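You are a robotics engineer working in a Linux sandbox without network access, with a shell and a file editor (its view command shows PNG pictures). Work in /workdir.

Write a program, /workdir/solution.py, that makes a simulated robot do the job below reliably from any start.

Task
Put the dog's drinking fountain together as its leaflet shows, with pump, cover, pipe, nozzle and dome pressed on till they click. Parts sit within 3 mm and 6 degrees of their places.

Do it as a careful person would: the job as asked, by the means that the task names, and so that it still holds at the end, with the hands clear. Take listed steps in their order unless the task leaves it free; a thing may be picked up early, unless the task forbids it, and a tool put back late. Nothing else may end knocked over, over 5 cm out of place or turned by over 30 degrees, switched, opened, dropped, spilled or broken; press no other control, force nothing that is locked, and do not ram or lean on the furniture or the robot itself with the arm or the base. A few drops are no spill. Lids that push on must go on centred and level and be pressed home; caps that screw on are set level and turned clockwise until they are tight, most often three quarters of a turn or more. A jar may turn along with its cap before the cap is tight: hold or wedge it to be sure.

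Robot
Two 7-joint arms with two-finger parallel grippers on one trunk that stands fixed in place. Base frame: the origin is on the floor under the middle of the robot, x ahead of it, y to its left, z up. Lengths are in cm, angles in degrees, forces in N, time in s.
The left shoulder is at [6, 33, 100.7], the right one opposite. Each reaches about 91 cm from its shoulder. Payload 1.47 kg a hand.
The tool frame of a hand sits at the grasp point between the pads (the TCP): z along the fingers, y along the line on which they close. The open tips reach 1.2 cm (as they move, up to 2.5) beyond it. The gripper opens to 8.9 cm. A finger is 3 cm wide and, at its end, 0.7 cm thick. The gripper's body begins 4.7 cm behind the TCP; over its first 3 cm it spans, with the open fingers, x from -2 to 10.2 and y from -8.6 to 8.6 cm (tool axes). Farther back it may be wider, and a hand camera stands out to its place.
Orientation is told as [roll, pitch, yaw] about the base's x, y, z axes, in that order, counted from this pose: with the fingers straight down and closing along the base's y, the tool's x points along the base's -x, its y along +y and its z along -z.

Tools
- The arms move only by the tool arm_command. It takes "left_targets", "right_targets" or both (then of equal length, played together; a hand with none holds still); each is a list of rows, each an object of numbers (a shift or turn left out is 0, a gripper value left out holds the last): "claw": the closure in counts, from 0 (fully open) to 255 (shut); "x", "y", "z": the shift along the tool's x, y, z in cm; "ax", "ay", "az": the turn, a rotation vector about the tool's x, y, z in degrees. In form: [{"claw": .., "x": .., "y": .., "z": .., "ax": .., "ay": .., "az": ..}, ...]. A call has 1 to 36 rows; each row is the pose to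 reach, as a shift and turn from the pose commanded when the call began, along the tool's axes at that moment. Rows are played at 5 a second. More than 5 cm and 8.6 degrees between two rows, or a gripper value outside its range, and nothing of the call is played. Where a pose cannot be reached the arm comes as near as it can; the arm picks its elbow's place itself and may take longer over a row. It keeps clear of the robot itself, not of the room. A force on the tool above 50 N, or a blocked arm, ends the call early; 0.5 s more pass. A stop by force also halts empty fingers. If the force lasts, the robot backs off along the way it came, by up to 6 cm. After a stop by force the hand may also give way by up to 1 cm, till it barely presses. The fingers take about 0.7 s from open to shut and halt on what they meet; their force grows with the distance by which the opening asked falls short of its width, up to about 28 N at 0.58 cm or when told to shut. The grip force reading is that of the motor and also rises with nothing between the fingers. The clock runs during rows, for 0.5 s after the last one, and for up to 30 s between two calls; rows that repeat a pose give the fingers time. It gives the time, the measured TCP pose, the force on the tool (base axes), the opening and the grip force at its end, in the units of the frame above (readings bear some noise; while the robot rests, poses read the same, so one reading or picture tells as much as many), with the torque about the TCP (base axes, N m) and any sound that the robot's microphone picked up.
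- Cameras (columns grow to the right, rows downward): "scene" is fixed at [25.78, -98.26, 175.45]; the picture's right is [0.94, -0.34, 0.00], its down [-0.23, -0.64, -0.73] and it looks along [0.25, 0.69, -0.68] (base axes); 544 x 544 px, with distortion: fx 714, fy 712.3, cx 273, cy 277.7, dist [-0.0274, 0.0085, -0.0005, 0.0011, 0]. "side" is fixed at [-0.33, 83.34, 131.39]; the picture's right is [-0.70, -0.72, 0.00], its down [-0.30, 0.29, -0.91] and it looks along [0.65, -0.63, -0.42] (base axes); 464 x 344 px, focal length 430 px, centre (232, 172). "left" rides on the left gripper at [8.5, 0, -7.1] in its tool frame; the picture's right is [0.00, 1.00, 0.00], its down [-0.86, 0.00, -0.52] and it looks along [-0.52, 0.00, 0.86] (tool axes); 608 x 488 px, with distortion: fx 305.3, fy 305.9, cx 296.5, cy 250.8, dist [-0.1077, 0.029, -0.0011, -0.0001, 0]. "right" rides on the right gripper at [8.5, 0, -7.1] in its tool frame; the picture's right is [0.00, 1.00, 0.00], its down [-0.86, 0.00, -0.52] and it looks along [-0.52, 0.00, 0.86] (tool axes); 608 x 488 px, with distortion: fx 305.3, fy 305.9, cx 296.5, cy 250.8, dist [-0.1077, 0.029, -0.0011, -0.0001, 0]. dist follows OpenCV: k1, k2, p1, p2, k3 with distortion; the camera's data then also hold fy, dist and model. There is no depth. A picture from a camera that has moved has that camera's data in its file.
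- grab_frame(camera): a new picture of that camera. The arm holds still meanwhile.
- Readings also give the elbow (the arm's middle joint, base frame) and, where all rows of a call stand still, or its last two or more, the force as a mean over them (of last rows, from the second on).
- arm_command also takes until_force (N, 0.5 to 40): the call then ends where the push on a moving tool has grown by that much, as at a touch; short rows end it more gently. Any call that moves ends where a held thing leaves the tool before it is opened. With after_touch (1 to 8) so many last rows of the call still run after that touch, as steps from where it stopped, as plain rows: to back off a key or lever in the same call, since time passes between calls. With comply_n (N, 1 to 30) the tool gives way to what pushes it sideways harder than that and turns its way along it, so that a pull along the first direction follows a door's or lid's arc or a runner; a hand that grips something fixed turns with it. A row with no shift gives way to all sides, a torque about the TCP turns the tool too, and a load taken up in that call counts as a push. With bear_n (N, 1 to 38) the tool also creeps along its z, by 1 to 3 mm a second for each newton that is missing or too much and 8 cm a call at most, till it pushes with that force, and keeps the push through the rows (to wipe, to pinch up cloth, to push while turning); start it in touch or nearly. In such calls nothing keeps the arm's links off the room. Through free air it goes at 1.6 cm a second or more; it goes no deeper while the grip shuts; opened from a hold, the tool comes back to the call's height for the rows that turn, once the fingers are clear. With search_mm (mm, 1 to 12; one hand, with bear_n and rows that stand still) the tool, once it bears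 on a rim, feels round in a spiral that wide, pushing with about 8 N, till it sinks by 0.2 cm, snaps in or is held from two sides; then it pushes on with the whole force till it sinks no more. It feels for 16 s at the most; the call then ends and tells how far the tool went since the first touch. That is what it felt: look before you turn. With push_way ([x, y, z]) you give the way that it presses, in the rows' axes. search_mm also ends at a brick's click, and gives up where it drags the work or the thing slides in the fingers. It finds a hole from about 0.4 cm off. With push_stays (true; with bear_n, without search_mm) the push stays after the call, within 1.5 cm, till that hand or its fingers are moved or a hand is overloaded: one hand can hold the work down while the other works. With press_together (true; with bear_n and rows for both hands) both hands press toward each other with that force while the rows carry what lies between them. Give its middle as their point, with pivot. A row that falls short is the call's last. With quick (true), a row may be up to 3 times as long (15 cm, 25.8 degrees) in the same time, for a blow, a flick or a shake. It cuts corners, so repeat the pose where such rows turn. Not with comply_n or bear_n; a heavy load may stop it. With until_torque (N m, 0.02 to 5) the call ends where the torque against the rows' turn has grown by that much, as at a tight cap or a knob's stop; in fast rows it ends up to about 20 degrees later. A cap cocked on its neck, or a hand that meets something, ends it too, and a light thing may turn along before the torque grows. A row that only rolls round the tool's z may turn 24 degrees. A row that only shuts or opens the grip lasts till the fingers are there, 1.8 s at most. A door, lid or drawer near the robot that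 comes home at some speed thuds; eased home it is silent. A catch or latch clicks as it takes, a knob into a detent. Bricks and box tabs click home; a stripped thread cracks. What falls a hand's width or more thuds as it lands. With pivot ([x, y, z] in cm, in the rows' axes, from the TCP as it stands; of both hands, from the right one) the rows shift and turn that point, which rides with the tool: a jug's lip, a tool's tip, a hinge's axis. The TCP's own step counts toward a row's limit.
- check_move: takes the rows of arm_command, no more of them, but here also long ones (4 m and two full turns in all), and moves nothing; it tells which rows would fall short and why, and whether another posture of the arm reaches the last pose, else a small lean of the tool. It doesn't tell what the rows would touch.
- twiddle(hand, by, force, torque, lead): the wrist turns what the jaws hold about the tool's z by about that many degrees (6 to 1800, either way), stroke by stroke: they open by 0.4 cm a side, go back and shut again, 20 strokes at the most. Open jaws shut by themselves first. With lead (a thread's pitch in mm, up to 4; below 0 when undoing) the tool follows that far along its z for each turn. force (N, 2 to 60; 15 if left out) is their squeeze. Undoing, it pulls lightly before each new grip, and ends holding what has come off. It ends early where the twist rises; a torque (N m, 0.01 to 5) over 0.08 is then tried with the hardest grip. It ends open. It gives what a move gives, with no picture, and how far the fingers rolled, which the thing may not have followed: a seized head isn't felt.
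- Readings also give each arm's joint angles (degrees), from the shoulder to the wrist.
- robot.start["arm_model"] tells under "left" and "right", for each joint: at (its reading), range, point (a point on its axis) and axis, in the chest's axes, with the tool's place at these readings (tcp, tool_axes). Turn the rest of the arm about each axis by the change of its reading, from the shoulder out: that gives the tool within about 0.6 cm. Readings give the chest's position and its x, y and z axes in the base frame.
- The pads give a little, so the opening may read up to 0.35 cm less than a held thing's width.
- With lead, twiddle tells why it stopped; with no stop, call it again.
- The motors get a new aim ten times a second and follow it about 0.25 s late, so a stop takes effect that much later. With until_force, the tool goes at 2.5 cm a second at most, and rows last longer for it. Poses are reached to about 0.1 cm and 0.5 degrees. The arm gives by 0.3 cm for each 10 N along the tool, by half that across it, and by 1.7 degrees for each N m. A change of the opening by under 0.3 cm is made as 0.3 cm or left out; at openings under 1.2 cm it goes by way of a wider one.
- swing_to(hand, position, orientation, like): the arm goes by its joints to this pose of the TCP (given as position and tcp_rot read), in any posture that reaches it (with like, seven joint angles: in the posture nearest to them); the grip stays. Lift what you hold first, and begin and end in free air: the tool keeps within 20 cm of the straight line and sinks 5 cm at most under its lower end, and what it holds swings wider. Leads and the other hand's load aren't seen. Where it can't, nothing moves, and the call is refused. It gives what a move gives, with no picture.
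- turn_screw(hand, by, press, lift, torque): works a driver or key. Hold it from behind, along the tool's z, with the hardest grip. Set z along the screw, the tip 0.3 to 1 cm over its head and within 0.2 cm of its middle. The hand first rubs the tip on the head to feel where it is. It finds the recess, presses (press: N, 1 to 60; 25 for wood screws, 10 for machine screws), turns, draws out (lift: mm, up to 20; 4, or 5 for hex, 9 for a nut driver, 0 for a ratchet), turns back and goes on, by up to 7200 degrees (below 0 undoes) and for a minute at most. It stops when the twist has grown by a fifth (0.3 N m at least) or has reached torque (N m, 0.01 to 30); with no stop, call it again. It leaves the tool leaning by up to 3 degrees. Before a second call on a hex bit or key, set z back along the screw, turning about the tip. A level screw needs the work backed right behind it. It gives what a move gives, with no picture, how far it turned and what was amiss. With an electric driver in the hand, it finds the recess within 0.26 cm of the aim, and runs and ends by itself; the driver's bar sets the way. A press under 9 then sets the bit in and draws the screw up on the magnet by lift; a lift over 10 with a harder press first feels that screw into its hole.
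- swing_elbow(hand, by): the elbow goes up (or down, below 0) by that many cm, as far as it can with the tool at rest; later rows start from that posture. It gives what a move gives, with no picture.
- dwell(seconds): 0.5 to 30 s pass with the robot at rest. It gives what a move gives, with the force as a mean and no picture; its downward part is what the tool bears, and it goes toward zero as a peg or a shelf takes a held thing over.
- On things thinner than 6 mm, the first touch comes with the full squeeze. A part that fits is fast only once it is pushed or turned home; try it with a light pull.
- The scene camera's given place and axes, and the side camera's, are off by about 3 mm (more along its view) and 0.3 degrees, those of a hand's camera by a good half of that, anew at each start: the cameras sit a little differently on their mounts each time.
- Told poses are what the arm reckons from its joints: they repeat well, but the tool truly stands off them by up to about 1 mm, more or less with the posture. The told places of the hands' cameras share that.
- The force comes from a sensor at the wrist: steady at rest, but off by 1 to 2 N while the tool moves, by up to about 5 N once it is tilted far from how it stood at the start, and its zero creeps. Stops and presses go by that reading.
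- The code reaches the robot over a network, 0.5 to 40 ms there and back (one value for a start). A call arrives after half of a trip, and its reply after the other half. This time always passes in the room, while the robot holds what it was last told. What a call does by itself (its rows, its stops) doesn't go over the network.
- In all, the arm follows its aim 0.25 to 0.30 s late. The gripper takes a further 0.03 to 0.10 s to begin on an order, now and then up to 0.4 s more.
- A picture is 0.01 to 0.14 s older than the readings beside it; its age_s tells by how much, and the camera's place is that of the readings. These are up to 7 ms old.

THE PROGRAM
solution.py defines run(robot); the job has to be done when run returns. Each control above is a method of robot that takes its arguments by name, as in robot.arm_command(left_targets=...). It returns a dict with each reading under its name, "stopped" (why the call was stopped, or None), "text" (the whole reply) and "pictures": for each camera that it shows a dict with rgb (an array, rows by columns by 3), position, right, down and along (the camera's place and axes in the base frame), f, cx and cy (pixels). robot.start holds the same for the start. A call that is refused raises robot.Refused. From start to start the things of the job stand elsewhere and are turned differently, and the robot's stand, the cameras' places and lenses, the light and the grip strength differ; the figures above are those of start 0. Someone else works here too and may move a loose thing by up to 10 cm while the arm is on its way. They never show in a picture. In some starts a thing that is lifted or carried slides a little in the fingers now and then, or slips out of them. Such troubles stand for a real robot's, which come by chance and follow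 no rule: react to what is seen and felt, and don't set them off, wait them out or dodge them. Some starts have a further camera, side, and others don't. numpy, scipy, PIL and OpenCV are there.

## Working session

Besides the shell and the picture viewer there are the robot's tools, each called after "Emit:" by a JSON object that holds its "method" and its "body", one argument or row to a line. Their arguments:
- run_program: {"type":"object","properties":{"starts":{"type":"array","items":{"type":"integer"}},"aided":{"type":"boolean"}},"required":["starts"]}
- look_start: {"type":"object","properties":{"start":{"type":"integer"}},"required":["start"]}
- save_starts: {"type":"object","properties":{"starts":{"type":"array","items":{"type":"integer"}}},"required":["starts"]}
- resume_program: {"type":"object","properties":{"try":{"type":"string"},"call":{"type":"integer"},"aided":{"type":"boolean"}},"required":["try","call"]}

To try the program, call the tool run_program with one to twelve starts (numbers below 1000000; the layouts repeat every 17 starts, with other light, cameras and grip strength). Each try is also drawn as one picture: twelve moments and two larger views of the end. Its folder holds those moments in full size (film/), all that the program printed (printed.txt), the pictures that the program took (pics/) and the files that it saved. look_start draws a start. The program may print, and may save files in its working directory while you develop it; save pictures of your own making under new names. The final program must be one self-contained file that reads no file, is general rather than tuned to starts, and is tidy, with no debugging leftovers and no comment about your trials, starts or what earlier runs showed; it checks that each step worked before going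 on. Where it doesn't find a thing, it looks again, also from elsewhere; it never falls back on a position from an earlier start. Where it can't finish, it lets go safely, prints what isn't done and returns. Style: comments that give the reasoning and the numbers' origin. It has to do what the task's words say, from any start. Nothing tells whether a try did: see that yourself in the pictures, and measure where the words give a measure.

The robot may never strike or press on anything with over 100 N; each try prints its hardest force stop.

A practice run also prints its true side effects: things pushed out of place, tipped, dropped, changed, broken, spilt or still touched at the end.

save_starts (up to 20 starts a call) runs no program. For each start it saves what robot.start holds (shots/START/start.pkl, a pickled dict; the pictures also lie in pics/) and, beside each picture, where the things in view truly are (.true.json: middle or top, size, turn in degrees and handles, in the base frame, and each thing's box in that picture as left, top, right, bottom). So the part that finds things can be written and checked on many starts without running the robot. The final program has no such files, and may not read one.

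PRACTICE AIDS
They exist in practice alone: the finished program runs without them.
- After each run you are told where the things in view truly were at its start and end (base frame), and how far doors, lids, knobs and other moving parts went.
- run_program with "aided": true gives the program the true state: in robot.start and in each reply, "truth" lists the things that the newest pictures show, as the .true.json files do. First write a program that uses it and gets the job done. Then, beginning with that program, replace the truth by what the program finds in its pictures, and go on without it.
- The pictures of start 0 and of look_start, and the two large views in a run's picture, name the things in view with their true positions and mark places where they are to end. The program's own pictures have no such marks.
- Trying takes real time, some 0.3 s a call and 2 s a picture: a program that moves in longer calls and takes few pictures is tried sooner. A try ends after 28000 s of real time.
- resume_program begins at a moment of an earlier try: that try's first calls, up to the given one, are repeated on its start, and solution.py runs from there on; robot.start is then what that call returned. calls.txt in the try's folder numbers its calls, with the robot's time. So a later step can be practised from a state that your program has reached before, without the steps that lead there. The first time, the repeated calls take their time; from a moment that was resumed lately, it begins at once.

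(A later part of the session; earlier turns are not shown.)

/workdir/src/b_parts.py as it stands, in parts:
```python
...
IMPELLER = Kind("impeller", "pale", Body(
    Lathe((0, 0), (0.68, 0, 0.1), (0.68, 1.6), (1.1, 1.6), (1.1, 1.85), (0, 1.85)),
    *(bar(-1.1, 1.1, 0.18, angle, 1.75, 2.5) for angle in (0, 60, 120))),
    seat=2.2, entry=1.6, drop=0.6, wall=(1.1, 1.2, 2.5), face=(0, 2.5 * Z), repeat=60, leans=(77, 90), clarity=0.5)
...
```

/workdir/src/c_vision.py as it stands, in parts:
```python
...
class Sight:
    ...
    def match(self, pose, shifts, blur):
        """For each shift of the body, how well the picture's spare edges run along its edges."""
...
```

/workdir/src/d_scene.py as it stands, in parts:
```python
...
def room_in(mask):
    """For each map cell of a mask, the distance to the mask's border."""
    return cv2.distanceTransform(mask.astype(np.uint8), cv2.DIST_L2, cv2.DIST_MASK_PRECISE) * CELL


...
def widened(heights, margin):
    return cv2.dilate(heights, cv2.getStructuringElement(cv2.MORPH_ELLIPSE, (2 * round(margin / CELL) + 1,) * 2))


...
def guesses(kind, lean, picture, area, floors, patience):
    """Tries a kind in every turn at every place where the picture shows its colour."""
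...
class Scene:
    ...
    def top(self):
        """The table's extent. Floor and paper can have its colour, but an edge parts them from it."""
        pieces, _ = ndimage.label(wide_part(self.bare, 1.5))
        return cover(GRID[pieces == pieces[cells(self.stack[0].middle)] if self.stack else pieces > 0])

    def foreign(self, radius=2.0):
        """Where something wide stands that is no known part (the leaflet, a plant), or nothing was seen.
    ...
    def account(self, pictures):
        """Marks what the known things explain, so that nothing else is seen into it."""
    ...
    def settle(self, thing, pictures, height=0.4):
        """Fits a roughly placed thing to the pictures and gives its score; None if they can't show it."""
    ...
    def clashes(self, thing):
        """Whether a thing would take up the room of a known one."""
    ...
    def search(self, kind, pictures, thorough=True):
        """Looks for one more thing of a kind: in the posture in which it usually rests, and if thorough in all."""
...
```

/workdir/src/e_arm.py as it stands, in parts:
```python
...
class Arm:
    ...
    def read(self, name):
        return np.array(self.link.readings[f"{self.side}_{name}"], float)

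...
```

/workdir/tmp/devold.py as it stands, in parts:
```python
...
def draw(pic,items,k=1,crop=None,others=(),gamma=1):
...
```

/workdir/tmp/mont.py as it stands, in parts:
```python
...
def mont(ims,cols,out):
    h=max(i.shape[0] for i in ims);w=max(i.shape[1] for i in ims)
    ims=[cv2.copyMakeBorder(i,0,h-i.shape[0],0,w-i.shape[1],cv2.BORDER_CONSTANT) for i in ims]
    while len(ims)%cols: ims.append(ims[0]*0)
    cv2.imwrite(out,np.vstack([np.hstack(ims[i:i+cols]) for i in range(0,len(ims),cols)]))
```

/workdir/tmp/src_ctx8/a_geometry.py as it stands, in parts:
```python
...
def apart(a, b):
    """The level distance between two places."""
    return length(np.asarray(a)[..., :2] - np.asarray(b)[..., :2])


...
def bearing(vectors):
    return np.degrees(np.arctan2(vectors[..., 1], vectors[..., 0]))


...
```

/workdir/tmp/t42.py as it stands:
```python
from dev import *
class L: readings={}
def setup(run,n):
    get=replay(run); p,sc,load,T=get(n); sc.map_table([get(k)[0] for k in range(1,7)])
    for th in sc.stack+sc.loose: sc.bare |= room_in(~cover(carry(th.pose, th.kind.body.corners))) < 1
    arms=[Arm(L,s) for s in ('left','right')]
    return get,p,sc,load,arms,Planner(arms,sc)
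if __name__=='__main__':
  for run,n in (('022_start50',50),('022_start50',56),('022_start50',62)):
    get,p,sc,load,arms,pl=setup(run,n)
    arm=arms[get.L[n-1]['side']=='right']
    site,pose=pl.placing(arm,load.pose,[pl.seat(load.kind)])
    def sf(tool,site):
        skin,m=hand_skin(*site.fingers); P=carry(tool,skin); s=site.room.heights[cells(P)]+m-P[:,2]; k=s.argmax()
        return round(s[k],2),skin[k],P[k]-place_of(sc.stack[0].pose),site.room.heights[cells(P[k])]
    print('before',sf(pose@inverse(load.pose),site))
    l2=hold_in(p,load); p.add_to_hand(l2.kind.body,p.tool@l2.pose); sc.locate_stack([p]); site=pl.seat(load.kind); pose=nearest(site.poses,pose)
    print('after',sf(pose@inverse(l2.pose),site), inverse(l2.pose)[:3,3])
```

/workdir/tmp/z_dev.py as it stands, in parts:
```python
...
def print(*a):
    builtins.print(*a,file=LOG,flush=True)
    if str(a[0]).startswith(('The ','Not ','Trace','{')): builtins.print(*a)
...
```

View /workdir/tmp/o.png

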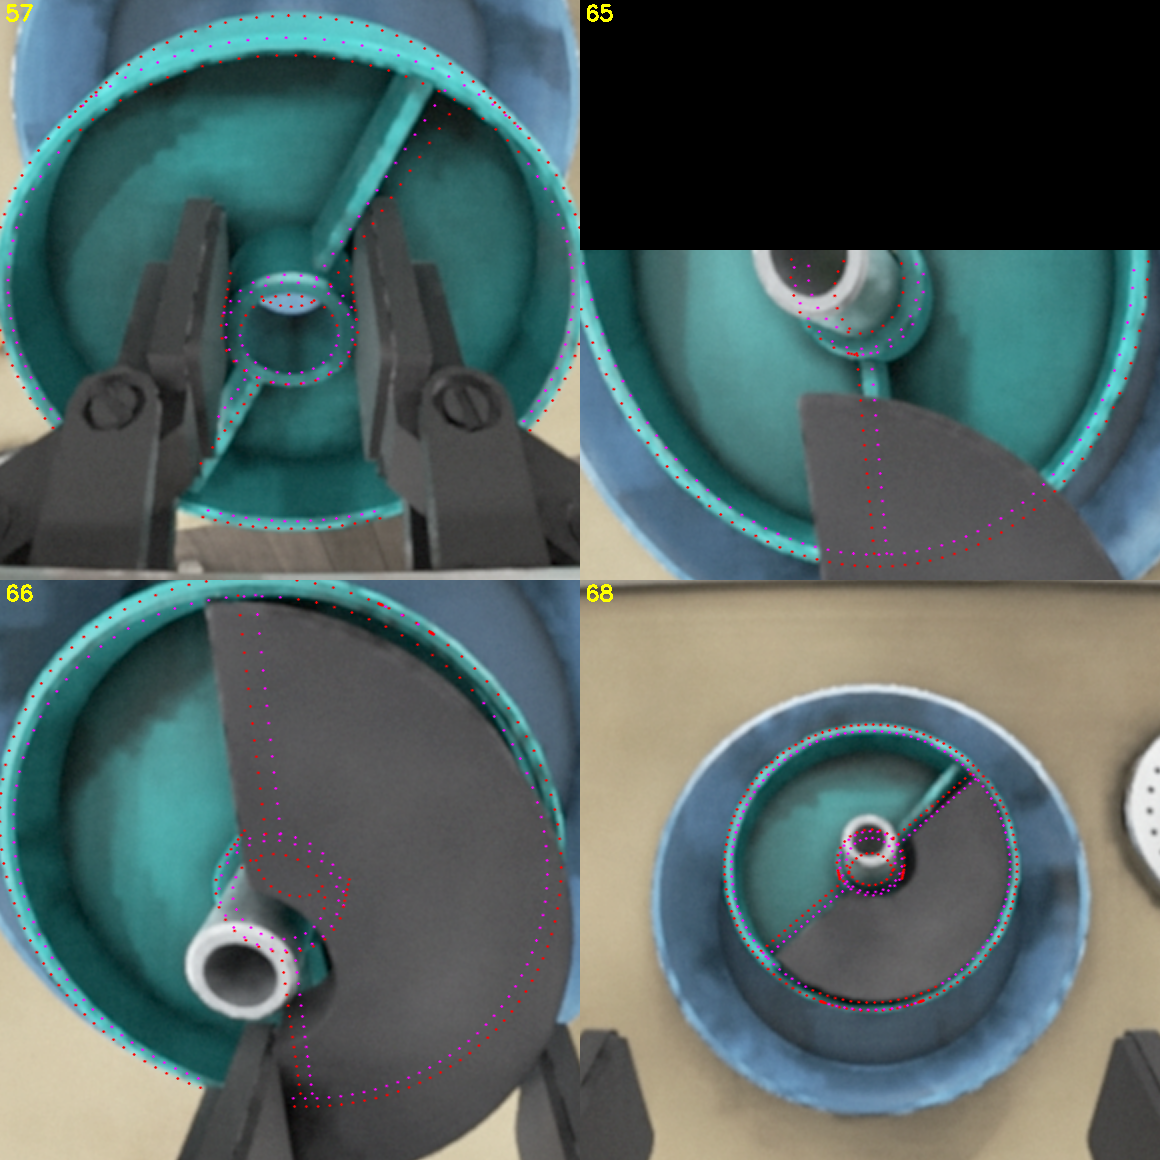

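```bash
cd /workdir; cut -c1-200 runs/026_start130/log.txt | sed -n '/ROUTE dome/,$p' | head -48;  cut -c1-200 runs/026_start130/log.txt | grep -B8 -A12 "^The impeller"; cut -c1-200 runs/026_start122/log.txt | grep -v nudge | sed -n '/DROPPED pump/,/ROUTE impeller/p' | grep -v -E "^ pic|search pump: none|UNWIND"; cat tmp/t60.py
```

```text
ROUTE dome left [49.71  8.59 76.64] tilt10 az-30 -> seat
  UNWIND left [-33. -33.  -0. 128.   0.  84.  -4.]
 pic93 left t961 [49.75  8.59 87.42] tilt10 az-30 w8.85
  confirm dome True 0.89 [49.19  8.92 74.98] lean0 e[ 0.09  0.12 -0.02] a0.0
   lower free=True off[ 0.02  0.04 -0.01] q[ -0.  20.  28. 130. -22.  24.  15.]
 pic94 left t966 [49.65  8.71 79.1 ] tilt10 az-30 w6.33
  confirm dome True 0.85 [49.16  8.96 74.98] lean0 e[ 0.06  0.16 -0.02] a0.0
   lower free=True off[ 0.01  0.03 -0.08] q[  2.  23.  25. 130. -25.  20.  17.]
   grip 4.0 -> 4.75 19.3N F[ 0.4 -0.3  1. ]
  !! t972 left heard=None stopped=stopped in row 6 (left hand): the held thing left the tool; the commanded pose is now the measured one [61.64 11.47 90.68] tilt10 az-20 w3.95
  !! MOVE left 10 from [49.55  8.75 81.59] tilt10 az-30 [ -2.6  15.8  30.9 130.7 -16.7  26.5  11.6] to [72.14 14.09 93.86] tilt10 az-12 at [61.64 11.47 90.68] tilt10 az-20 [ -3.2  22.7  27.6 103.1 -14
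The dome: stopped in row 6 (left hand): the held thing left the tool; the commanded pose is now the measured one.
 pic95 left t976 [67.78 13.21 97.07] tilt39 az0 w8.88
  stack True 0.71 [75.92 13.24 77.1 ] e[0.02 0.04 0.  ] a0.0 top e[ 0.02  0.04 -0.22] a1.0
 pic96 left t978 [53.46 11.56 97.15] tilt39 az-0 w8.88
 pic97 left t980 [54.52 11.43 92.11] tilt39 az0 w8.88
  search dome: none
 pic98 left t983 [41.98  9.03 89.22] tilt39 az-0 w8.88
  search dome: 0.61 [50.53 -0.68 74.98] lean0 e[ 0.33 -0.18 -0.12] a180.0
ROUTE dome left [50.62 -0.73 76.64] tilt10 az-30 -> seat
 pic99 left t987 [50.69 -0.79 86.59] tilt10 az-30 w8.88
  confirm dome True 0.50 [49.82 -0.31 74.98] lean0 e[-0.38  0.19 -0.12] a180.0
   lower free=True off[ 0.04  0.03 -0.02] q[ 18.  26.  20. 118. -21.  28.  23.]
 pic100 left t992 [49.96 -0.33 79.09] tilt10 az-30 w6.28
  confirm dome True 0.40 [49.88  0.18 74.98] lean0 e[-0.32  0.68 -0.12] a180.0
   lower free=True off[-0.04  0.03  0.  ] q[ 18.  29.  18. 119. -22.  25.  23.]
   grip 4.0 -> 4.72 17.0N F[0.7 0.4 0.7]
 pic101 left t1000 [71.75 14.06 93.98] tilt10 az-12 w4.72
  hold 0.72 d[ 0.94 -0.03 -0.92] r[0.22 4.81 0.09] e[-0.08  0.07  0.96] a175.3
  stack True 0.66 [75.89 13.28 77.1 ] e[-0.01  0.08  0.  ] a0.0 top e[-0.    0.08 -0.22] a1.0
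   lower free=True off[-0.02 -0.04  0.03] q[ 11.  58.  15.  37. -13.  80.   8.]
 pic102 left t1004 [75.36 13.33 92.67] tilt5 az-12 w4.72
  hold 0.76 d[ 0.03 -0.03  0.02] r[-0. -0. -0.] e[0.11 0.07 0.99] a175.1
  stack True 0.65 [75.89 13.29 77.1 ] e[-0.01  0.09  0.  ] a0.0 top e[-0.    0.19 -0.12] a1.0
   sink free=False off[0.05 0.04 2.25]
     nudge d[-0.04 -0.03  0.  ] r0.2 F[0.7 0.1 2.8] c[-0.06  0.02 -0.4 ]
     nudge d[-0.06  0.01  0.  ] r0.1 F[1.2 0.4 5.5] c[-0.08  0.03 -0.61]
     nudge d[0.   0.01 0.01] r0.1 F[0.4 0.2 6.6] c[-0.08  0.04 -0.73]
     nudge d[ 0.   -0.03  0.01] r0.4 F[-0.2  0.4  0.9] c[-0.    0.01  0.01]
  INSERT False h2.41
   sink free=False off[ 0.16 -0.01  2.22]
     nudge d[-0.09  0.04  0.03] r0.3 F[0.9 0.  3.8] c[-0.06  0.02 -0.4 ]
     nudge d[-0.07  0.01  0.03] r0.4 F[ 0.5 -0.1  5.5] c[-0.07  0.03 -0.55]
     nudge d[-0.07  0.05  0.03] r0.4 F[0.  0.1 7. ] c[-0.08  0.03 -0.67]
     nudge d[-0.16  0.04  0.02] r0.3 F[0.  0.  0.3] c[-0.07  0.05  0.03]
  INSERT False h2.55
   sink free=False off[0.08 0.14 2.18]
     nudge d[-0.02  0.05  0.  ] r0.4 F[ 0.4 -0.6  4.5] c[-0.06  0.02 -0.4 ]
  confirm impeller True 0.86 [55.39 48.99 75.23] lean0 e[-0.01  0.09 -0.07] a0.0
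   lower free=True off[ 0.02 -0.04 -0.1 ] q[ 30.  28. -48. 124.  39.  31. -24.]
 pic17 left t204 [55.47 48.98 79.95] tilt10 az21 w3.67
  confirm impeller True 0.64 [55.38 48.9  75.23] lean0 e[-0.02  0.   -0.07] a0.0
   lower free=True off[-0.02  0.04  0.03] q[ 28.  30. -44. 124.  42.  29. -27.]
   grip 1.4 -> 2.2 19.0N F[ 0.3 -0.2  1. ]
  !! t210 left heard=thud stopped=stopped in row 7 (left hand): the held thing left the tool; the commanded pose is now the measured one [62.05 35.65 86.79] tilt10 az7 w1.4
  !! MOVE left 15 from [55.47 48.93 83.02] tilt10 az21 [ 34.8  24.7 -53.4 124.6  34.3  34.1 -21.2] to [73.   14.05 85.73] tilt10 az-15 at [62.05 35.65 86.79] tilt10 az7 [ 43.8  26.4 -50.2 113.3  28.6 
The impeller: stopped in row 7 (left hand): the held thing left the tool; the commanded pose is now the measured one.
 pic18 left t215 [67.77 13.21 97.02] tilt39 az-0 w8.88
  stack True 0.71 [75.93 13.26 77.1 ] e[0.03 0.06 0.  ] a0.0 top e[ 0.03  0.06 -0.02] a0.0
 pic19 left t218 [53.87 35.7  97.05] tilt39 az0 w8.88
  UNWIND left [-34. -33.   0. 128.   0.  84.  -4.]
 pic20 left t229 [54.81 35.63 90.57] tilt39 az-0 w8.88
  search impeller: 0.64 [63.1  60.32 74.96] lean77 e[ 0.    0.12 -0.04] a53.8 cpu3
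ROUTE impeller left [62.03 59.52 76.91] tilt37 az36 -> [57.75 14.75 73.98] cpu5
 pic21 left t241 [62.01 59.54 86.55] tilt37 az36 w8.88
  confirm impeller True 0.69 [63.1  60.18 74.96] lean77 e[ 0.   -0.02 -0.04] a55.3
   lower free=True off[-0.02  0.01 -0.01] q[ -1.  34. -18. 121.  30.  -9.  -7.]
 pic22 left t246 [62.03 59.37 79.94] tilt37 az38 w3.73
  confirm impeller True 0.73 [63.04 60.14 74.96] lean77 e[-0.06 -0.06 -0.04] a55.5
  DROPPED pump at [58.33 -0.79 81.82]
The pump: slipped (test).
  stack True 0.72 [66.03  1.52 77.18] e[-0.07  0.02  0.08] a0.0 top e[-0.07  0.02  0.08] a0.0
The pump: it is nowhere to be seen.
  stack True 0.71 [66.01  1.54 77.18] e[-0.09  0.04  0.08] a0.0 top e[-0.09  0.04  0.08] a0.0
  search pump: 0.46 [47.09 -3.9  75.75] lean90 e[-0.01  0.1   0.05] a91.3
ROUTE pump right [47.9  -4.14 77.3 ] tilt0 az-17 -> [ 48.05 -18.89  75.76] cpu4
  confirm pump True 0.60 [47.17 -4.03 75.75] lean90 e[ 0.07 -0.03  0.05] a89.5
   lower free=True off[ 0.01 -0.02  0.03] q[ 32.  20.   3. 119.  -1.  41.  54.]
  confirm pump True 0.62 [47.13 -4.02 75.75] lean90 e[ 0.03 -0.02  0.05] a89.5
   lower free=True off[-0.05  0.02 -0.01] q[ 34.  24.   0. 120.   0.  36.  53.]
   grip 2.6 -> 3.36 21.3N F[-0.7 -1.4 -0.4]
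  hold 0.64 d[ 0.01 -0.08  0.  ] r[-0. -0. -0.] e[ 0.09 -0.17  0.09] a89.0
   lower free=True off[ 0.03 -0.07 -0.03] q[ 13.  14.   8. 135.  -3.  31. -96.]
   sink free=False off[0.03 0.01 0.51]
ROUTE pump left [ 46.05 -15.42  76.82] tilt50 az-60 -> seat cpu4
  confirm pump True 0.44 [ 47.29 -17.26  75.75] lean90 e[0.09 0.04 0.05] a91.7
  !! MOVE left 5 from [ 46.1  -15.35  87.19] tilt50 az-60 [ 175.2  -59.1 -102.1  117.8   58.4  -40.8  -99.9] to [ 45.99 -15.24  80.87] tilt50 az-57 at [ 46.08 -15.03  84.61] tilt50 az-57 [ 175.3  -83.
The pump: the arm fell short of its aim.
  stack True 0.71 [66.03  1.53 77.18] e[-0.07  0.03  0.08] a0.0 top e[-0.07  0.03  0.08] a0.0
ROUTE pump left [ 45.99 -15.24  76.82] tilt50 az-57 -> seat cpu4
  confirm pump True 0.48 [ 47.26 -17.2   75.75] lean90 e[0.06 0.1  0.05] a90.7
   lower free=True off[-0.01 -0.01 -0.  ] q[  59.   31.   -8.  109.  147.   12. -149.]
  confirm pump True 0.41 [ 47.21 -17.25  75.75] lean90 e[0.01 0.05 0.05] a91.0
   lower free=True off[-0.02 -0.06 -0.02] q[  61.   37.  -10.  109.  151.   18. -151.]
   grip 2.6 -> 3.28 22.3N F[0.1 0.2 0.9]
  hold 0.59 d[-0.22  0.03  0.17] r[-0.57  4.09  0.43] e[-0.05 -0.25  0.05] a3.4
  stack True 0.58 [66.11  1.31 77.18] e[ 0.01 -0.19  0.08] a0.0 top e[ 0.01 -0.19  0.08] a0.0
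   lower free=True off[-0.05 -0.01 -0.06] q[17. 55. -6. 69. 53. 70. 63.]
  hold 0.20 d[-1.12  0.02 -0.73] r[ 0.21 -6.09 -0.18] e[-0.04 -0.43  1.29] a10.1
  stack True 0.32 [66.1   1.31 77.18] e[ 0.   -0.19  0.08] a0.0 top e[ 0.   -0.19  0.08] a0.0
The pump: as it is held now, the hand has no room.
  !! cannot reach left [ 49.47 -10.4   76.83] tilt38 az-120
  hold 0.64 d[ 1.14 -0.19  0.81] r[-0.3   6.46  0.25] e[ 0.36  0.2  -0.03] a4.4
   lower free=True off[-0.03  0.01 -0.02] q[ 56.  37.  -7. 103. -42.  65. -43.]
   sink free=False off[-0.01 -0.02  0.53]
  stack True 0.71 [65.99  1.46 77.18] e[-0.11 -0.04  0.08] a0.0 top e[-0.11 -0.04  0.08] a0.0
ROUTE pump left [50.41  4.26 77.99] tilt10 az-30 -> seat
  confirm pump True 0.62 [49.75  4.39 75.66] lean0 e[0.05 0.09 0.06] a0.0
   lower free=True off[-0.01  0.05 -0.01] q[ 42.  19.  -9. 125.   5.  26.  -0.]
  confirm pump True 0.63 [49.74  4.42 75.66] lean0 e[0.04 0.12 0.06] a0.0
   lower free=True off[ 0.02  0.06 -0.  ] q[ 41.  23.  -8. 125.   6.  22.  -1.]
   grip 2.6 -> 3.36 22.3N F[0.3 0.5 0.6]
  hold 0.62 d[-0.01 -0.04 -0.01] r[-0. -0. -0.] e[0.08 0.05 0.1 ] a0.7
  stack True 0.65 [66.13  1.55 77.18] e[0.03 0.05 0.08] a0.0 top e[0.03 0.05 0.08] a0.0
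   lower free=True off[-0.    0.06 -0.01] q[34. 45. -8. 82.  9. 44. -7.]
  hold 0.56 d[-0.   -0.03 -0.  ] r[-0.  0. -0.] e[0.05 0.04 0.04] a0.3
  stack True 0.60 [66.14  1.54 77.18] e[0.04 0.04 0.08] a0.0 top e[0.04 0.04 0.08] a0.0
   sink free=False off[ 0.01 -0.    0.23]
  INSERT True h0.13
   lower free=True off[-0.09 -0.05 -0.02] q[32. 52. -7. 65.  7. 63. -6.]
   sink free=False off[-0.05  0.    0.93]
  !! t526 left heard=snap stopped=None [66.12  1.54 80.39] tilt0 az-30 w1.48
  FEEL 0.01 clicks=1 t529
ROUTE impeller left [56.68 38.09 77.89] tilt0 az13 -> seat
import glob,re
for f in sorted(glob.glob('/workdir/runs/0*/log.txt')):
    L=open(f).read().split('\n'); kind='';pic='';ev=[]
    for i,l in enumerate(L):
        if l.startswith('ROUTE'): kind=l[6:60]; npic=0; g=False
        if l.startswith(' pic'): pic=l; npic=locals().get('npic',0)+1
        if '!! t' in l and 'left the tool' in l and L[i+1].startswith('  !! MOVE'): print(f.split('/')[3],kind,'| pics',npic,pic.split()[2],re.sub(r'stopped=stopped|\(.*one','',l[5:]))
```

```bash
cd /workdir; cat > tmp/t72.py <<'E'
from t42 import *
ims=[]
for run,n,spot in (('026_start121',15,(54,5)),('026_start123',18,(67.9,22.3)),('026_start123',22,(67.9,22.3)),('026_start123',17,(67.9,22.3)),('026_start131',31,(50.2,29.9)),('026_start128',16,(55.8,40.3)),('026_start129',20,(48.45,49)),('026_start130',20,(63.1,60.2))):
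    get,p,sc,load,arms,pl=setup(run,n); kind=IMPELLER
    floors = widened(-widened(-sc.floors(), 1.0), 1.0 + kind.body.reach / 4)
    area = (room_in(sc.top()) > 0.5) & (room_in(~sc.foreign(kind.body.radius + 2)) > 1)
    sc.account([p]); print(run,n); best=None
    for lean in (0,77,90,180):
        tr=sorted([g for g in guesses(kind,lean,p,area,floors,6) if not sc.clashes(g)],key=lambda g:-g.score); o=''
        for i,g in enumerate(tr):
            if apart(g.middle,spot)<1.5 and len(o)<100:
                s0=g.score; s=sc.settle(g,[p]); o+=f' #{i} {s0:.2f}->{s or 0:.2f} b{bearing(g.axis):.0f}'
                if lean==77 and (best is None or g.score>best.score): best=g
        print('  ',lean,len(tr),o)
    c=np.array([*spot,75.])
    ims+= [draw(p,[],4,crop=(c,150),gamma=.9),draw(p,[(kind.body,best.pose)] if best else [],4,crop=(c,150),gamma=.9)]
mont(ims,4,'tmp/o.png')
E
python3 tmp/t72.py
```

```text
026_start121 15
   0 69  #0 0.13->0.30 b-136 #1 0.12->0.30 b-20 #2 0.12->0.31 b44 #3 0.12->0.29 b-0 #4 0.12->0.24 b40 #5 0.11->0.31 b-160
   77 315  #0 0.22->0.53 b72 #1 0.17->0.44 b95 #5 0.16->0.40 b50 #7 0.16->0.46 b20 #8 0.15->0.67 b85 #9 0.15->0.25 b-118
   90 312  #1 0.21->0.30 b-141 #3 0.18->0.40 b49 #4 0.18->0.30 b-136 #5 0.16->0.16 b-100 #6 0.16->0.38 b-116 #7 0.15->0.35 b-90
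   180 69  #0 0.32->0.64 b152 #1 0.31->0.63 b136 #2 0.30->0.75 b58 #3 0.30->0.56 b-3 #4 0.29->0.62 b147 #5 0.27->0.65 b169
026_start123 18
   0 30  #0 0.08->0.25 b143 #3 0.07->0.18 b129 #4 0.07->0.16 b99
   77 114  #0 0.14->0.23 b93 #2 0.12->0.29 b24 #3 0.12->0.23 b-47 #4 0.12->0.31 b-95 #6 0.11->0.28 b-20 #7 0.11->0.26 b-115
   90 129  #3 0.11->0.11 b77 #4 0.11->0.20 b151 #5 0.11->0.16 b-24 #6 0.10->0.22 b21 #8 0.10->0.32 b110 #9 0.10->0.25 b-117
   180 28  #0 0.30->0.57 b26 #1 0.29->0.52 b87 #2 0.28->0.47 b17
026_start123 22
   0 25  #0 0.10->0.26 b26 #1 0.07->0.21 b-95 #4 0.06->0.20 b45
   77 99  #1 0.17->0.17 b23 #2 0.14->0.22 b-16 #3 0.14->0.16 b-51 #4 0.12->0.31 b91 #6 0.12->0.39 b-120 #7 0.12->0.12 b53
   90 100  #1 0.14->0.24 b45 #3 0.13->0.14 b80 #4 0.12->0.22 b-1 #5 0.12->0.11 b22 #6 0.11->0.23 b-20 #8 0.11->0.29 b144
   180 24  #0 0.29->0.67 b20 #1 0.28->0.68 b139 #2 0.28->0.72 b145
026_start123 17
   0 42  #0 0.12->0.34 b-114 #1 0.11->0.31 b-111 #2 0.10->0.26 b158
   77 196  #0 0.15->0.35 b97 #1 0.15->0.29 b-98 #6 0.11->0.22 b144 #7 0.11->0.22 b-7 #8 0.11->0.31 b51 #11 0.10->0.24 b-28
   90 200  #2 0.13->0.30 b-3 #3 0.12->0.12 b82 #6 0.10->0.14 b21 #9 0.10->0.33 b50 #13 0.10->0.20 b-121 #14 0.09->0.22 b-93
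   180 38  #0 0.20->0.29 b5 #1 0.20->0.34 b18 #2 0.18->0.30 b82
026_start131 31
   0 65  #0 0.16->0.35 b173 #1 0.11->0.23 b-147 #2 0.11->0.28 b117 #3 0.09->0.32 b-84 #6 0.06->0.16 b43 #20 0.03->0.14 b64
   77 307  #0 0.25->0.30 b-7 #1 0.22->0.32 b-19 #2 0.20->0.26 b29 #3 0.17->0.19 b-74 #4 0.17->0.18 b-71 #6 0.16->0.34 b-172
   90 307  #0 0.24->0.35 b-172 #1 0.19->0.16 b-0 #2 0.17->0.37 b167 #3 0.17->0.37 b107 #4 0.16->0.39 b76 #5 0.16->0.18 b-143
   180 68  #0 0.35->0.53 b165 #1 0.30->0.30 b168 #2 0.24->0.42 b109 #3 0.17->0.28 b-116 #4 0.16->0.27 b-170 #5 0.15->0.23 b-117
026_start128 16
   0 39  #0 0.11->0.28 b140 #1 0.11->0.21 b162 #2 0.10->0.23 b1
   77 199  #0 0.19->0.41 b-1 #1 0.19->0.35 b25 #2 0.18->0.34 b117 #3 0.18->0.47 b-26 #4 0.17->0.40 b143 #5 0.16->0.22 b96
   90 194  #0 0.22->0.47 b-154 #1 0.21->0.48 b-165 #2 0.19->0.53 b-82 #3 0.19->0.35 b-50 #4 0.18->0.37 b10 #5 0.17->0.41 b-24
   180 36  #0 0.34->0.99 b166 #1 0.34->0.91 b-170 #2 0.33->0.97 b173
026_start129 20
   0 45  #0 0.13->0.23 b73 #1 0.10->0.21 b-5 #2 0.10->0.20 b123 #3 0.10->0.21 b112 #4 0.10->0.22 b-76 #5 0.09->0.20 b160
   77 202  #0 0.20->0.43 b-32 #2 0.19->0.28 b6 #3 0.18->0.26 b98 #4 0.18->0.28 b-54 #5 0.18->0.46 b-101 #6 0.17->0.40 b146
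   90 196  #0 0.22->0.32 b-77 #1 0.22->0.25 b-98 #2 0.19->0.31 b169 #3 0.19->0.39 b146 #4 0.19->0.24 b-168 #5 0.19->0.26 b-39
   180 45  #0 0.40->0.74 b-25 #1 0.39->0.73 b159 #2 0.38->0.76 b-60 #3 0.20->0.39 b126 #4 0.19->0.42 b-15 #5 0.18->0.40 b-95
026_start130 20
   0 37  #0 0.18->0.49 b26 #1 0.16->0.41 b-146 #2 0.15->0.49 b-118 #3 0.14->0.44 b-158 #4 0.12->0.30 b-155 #5 0.11->0.39 b-10
   77 195  #0 0.18->0.41 b-136 #1 0.17->0.39 b50 #3 0.16->0.45 b-146 #4 0.16->0.41 b-20 #5 0.16->0.44 b-101 #6 0.16->0.47 b-156
   90 197  #0 0.19->0.47 b-140 #1 0.18->0.35 b-47 #2 0.18->0.56 b56 #3 0.18->0.31 b-24 #4 0.17->0.47 b71 #5 0.17->0.38 b-21
   180 39  #0 0.15->0.39 b131 #1 0.14->0.39 b-123 #2 0.13->0.29 b170 #3 0.12->0.27 b-128 #4 0.12->0.27 b142 #5 0.12->0.34 b-27
```

View /workdir/tmp/o.png

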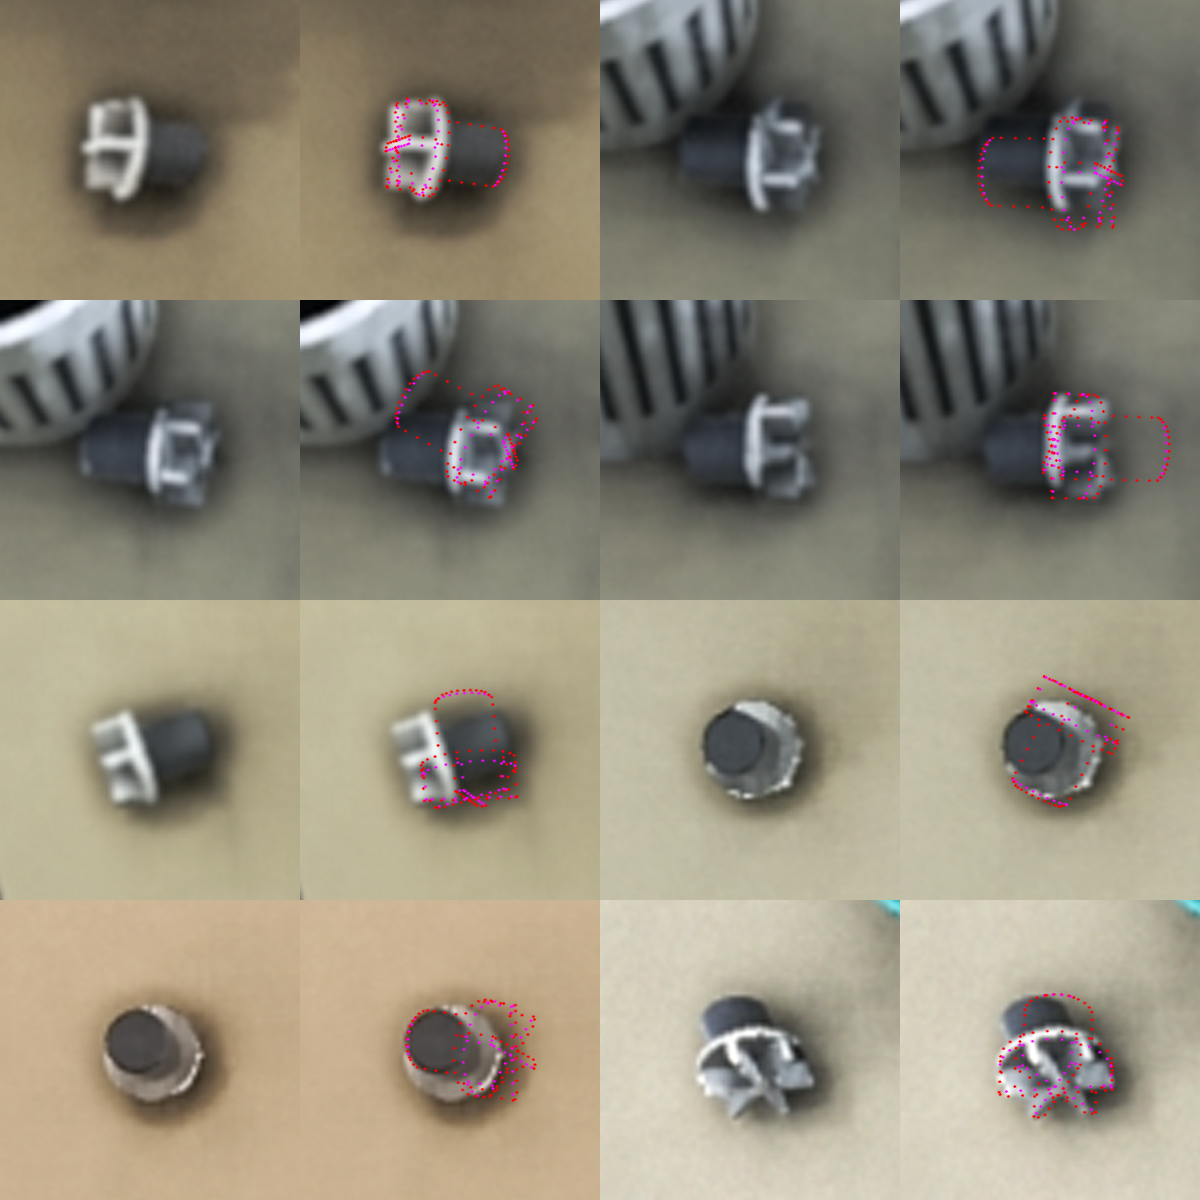

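```bash
cd /workdir; cp -r src tmp/src_ctx9; cat > tmp/t73.py <<'E'
import glob,re,numpy as np
np.set_printoptions(precision=2,suppress=True)
R={}
for f in sorted(glob.glob('/workdir/runs/02[0-9]*/log.txt')):
    L=open(f).read().split('\n'); kind=None
    for i,l in enumerate(L):
        if l.startswith('ROUTE'): kind=re.match(r'ROUTE (.*?) (left|right)',l)[1]
        if l.startswith('  hold') and L[i+1].startswith('  stack True') and L[i+2].startswith('   sink') and 'e[' in l and 'top e[' in L[i+1]:
            v=lambda s:np.array(s.split(),float)
            h=v(re.search(r' e\[(.*?)\]',l)[1]); s=v(re.search(r'top e\[(.*?)\]',L[i+1])[1])
            m=re.search(r'tilt(\d+) az(-?\d+)',L[i-1]); az=np.radians(float(m[2])); d=h-s
            R.setdefault(kind,[]).append([d[0]*np.cos(az)+d[1]*np.sin(az),-d[0]*np.sin(az)+d[1]*np.cos(az),d[2],float(m[1])])
for k,v in R.items():
    v=np.array(v); v=v[np.abs(v[:,:3]).max(1)<.5]; print(k,len(v),v.mean(0),v.std(0))
v=np.array(R['foam sleeve'])
for t in np.unique(v[:,3]): print(t,(v[:,3]==t).sum(),v[v[:,3]==t].mean(0),v[v[:,3]==t].std(0))
E
python3 tmp/t73.py; for f in runs/02[2-6]*/log.txt; do sed -n '/ROUTE foam.*seat/,/ROUTE riser/p' $f | grep -E "FEEL|sink free" | awk '{printf "%s %s | ", $1,($1=="FEEL"?$2:$2)} END{print ""}'; done | sed 's/sink free=//g' | sort | uniq -c | sort -k1nr | head -70
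```

```text
pump 50 [ 0.01  0.03 -0.03  8.08] [0.08 0.05 0.04 9.56]
impeller 43 [-0.01  0.01 -0.02  3.91] [0.06 0.04 0.05 5.64]
pump cover 43 [0.01 0.01 0.05 5.58] [ 0.06  0.05  0.06 11.87]
riser pipe 41 [ 0.05 -0.   -0.01  6.27] [ 0.07  0.05  0.04 10.01]
slotted tower 36 [-0.01  0.   -0.02 11.14] [ 0.06  0.05  0.04 12.57]
filter holder 37 [ 0.09 -0.01 -0.01  7.05] [0.06 0.06 0.04 6.44]
charcoal filter 71 [-0.05  0.01 -0.11  3.58] [0.16 0.07 0.09 4.18]
steel plate 31 [-0.06  0.05 -0.02 17.03] [0.12 0.14 0.06 9.24]
nozzle 29 [ 0.04  0.01 -0.05 46.31] [ 0.1   0.05  0.13 14.7 ]
dome 28 [ 0.    0.01 -0.02 17.32] [ 0.07  0.07  0.06 13.24]
foam sleeve 43 [ 0.01  0.   -0.    7.12] [0.08 0.05 0.06 9.8 ]
0.0 24 [-0.01  0.01 -0.02  0.  ] [0.08 0.04 0.04 0.  ]
10.0 11 [ 0.04 -0.02  0.01 10.  ] [0.07 0.07 0.06 0.  ]
11.0 1 [-0.11  0.02 -0.01 11.  ] [0. 0. 0. 0.]
19.0 2 [-0.04 -0.01 -0.01 19.  ] [0.01 0.1  0.   0.  ]
27.0 3 [-0.01 -0.01  0.1  27.  ] [0.05 0.03 0.13 0.  ]
33.0 2 [ 0.05  0.02 -0.02 33.  ] [0.08 0.01 0.01 0.  ]
     10 
      4 True | False | FEEL -0.06 | 
      4 True | False | FEEL -0.07 | 
      4 True | False | FEEL -0.11 | 
      4 True | False | FEEL 0.03 | 
      3 True | False | FEEL 0.02 | 
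      2 True | False | FEEL -0.01 | 
      2 True | False | FEEL 0.00 | 
      2 True | False | FEEL 0.04 | 
      2 True | False | FEEL 0.05 | 
      2 True | False | FEEL 0.07 | 
      1 False | False | FEEL 0.08 | 
      1 True | FEEL 2.75 | FEEL 2.76 | FEEL 2.79 | 
      1 True | FEEL 2.87 | FEEL 2.85 | FEEL 2.84 | False | True | False | FEEL -0.18 | 
      1 True | False | FEEL -0.04 | 
      1 True | False | FEEL -0.08 | 
      1 True | False | FEEL -0.09 | 
      1 True | False | FEEL -0.36 | 
      1 True | False | FEEL -0.42 | 
      1 True | False | FEEL -0.43 | 
      1 True | False | FEEL -0.62 | 
      1 True | False | FEEL 0.08 | 
      1 True | False | FEEL 0.11 | 
```

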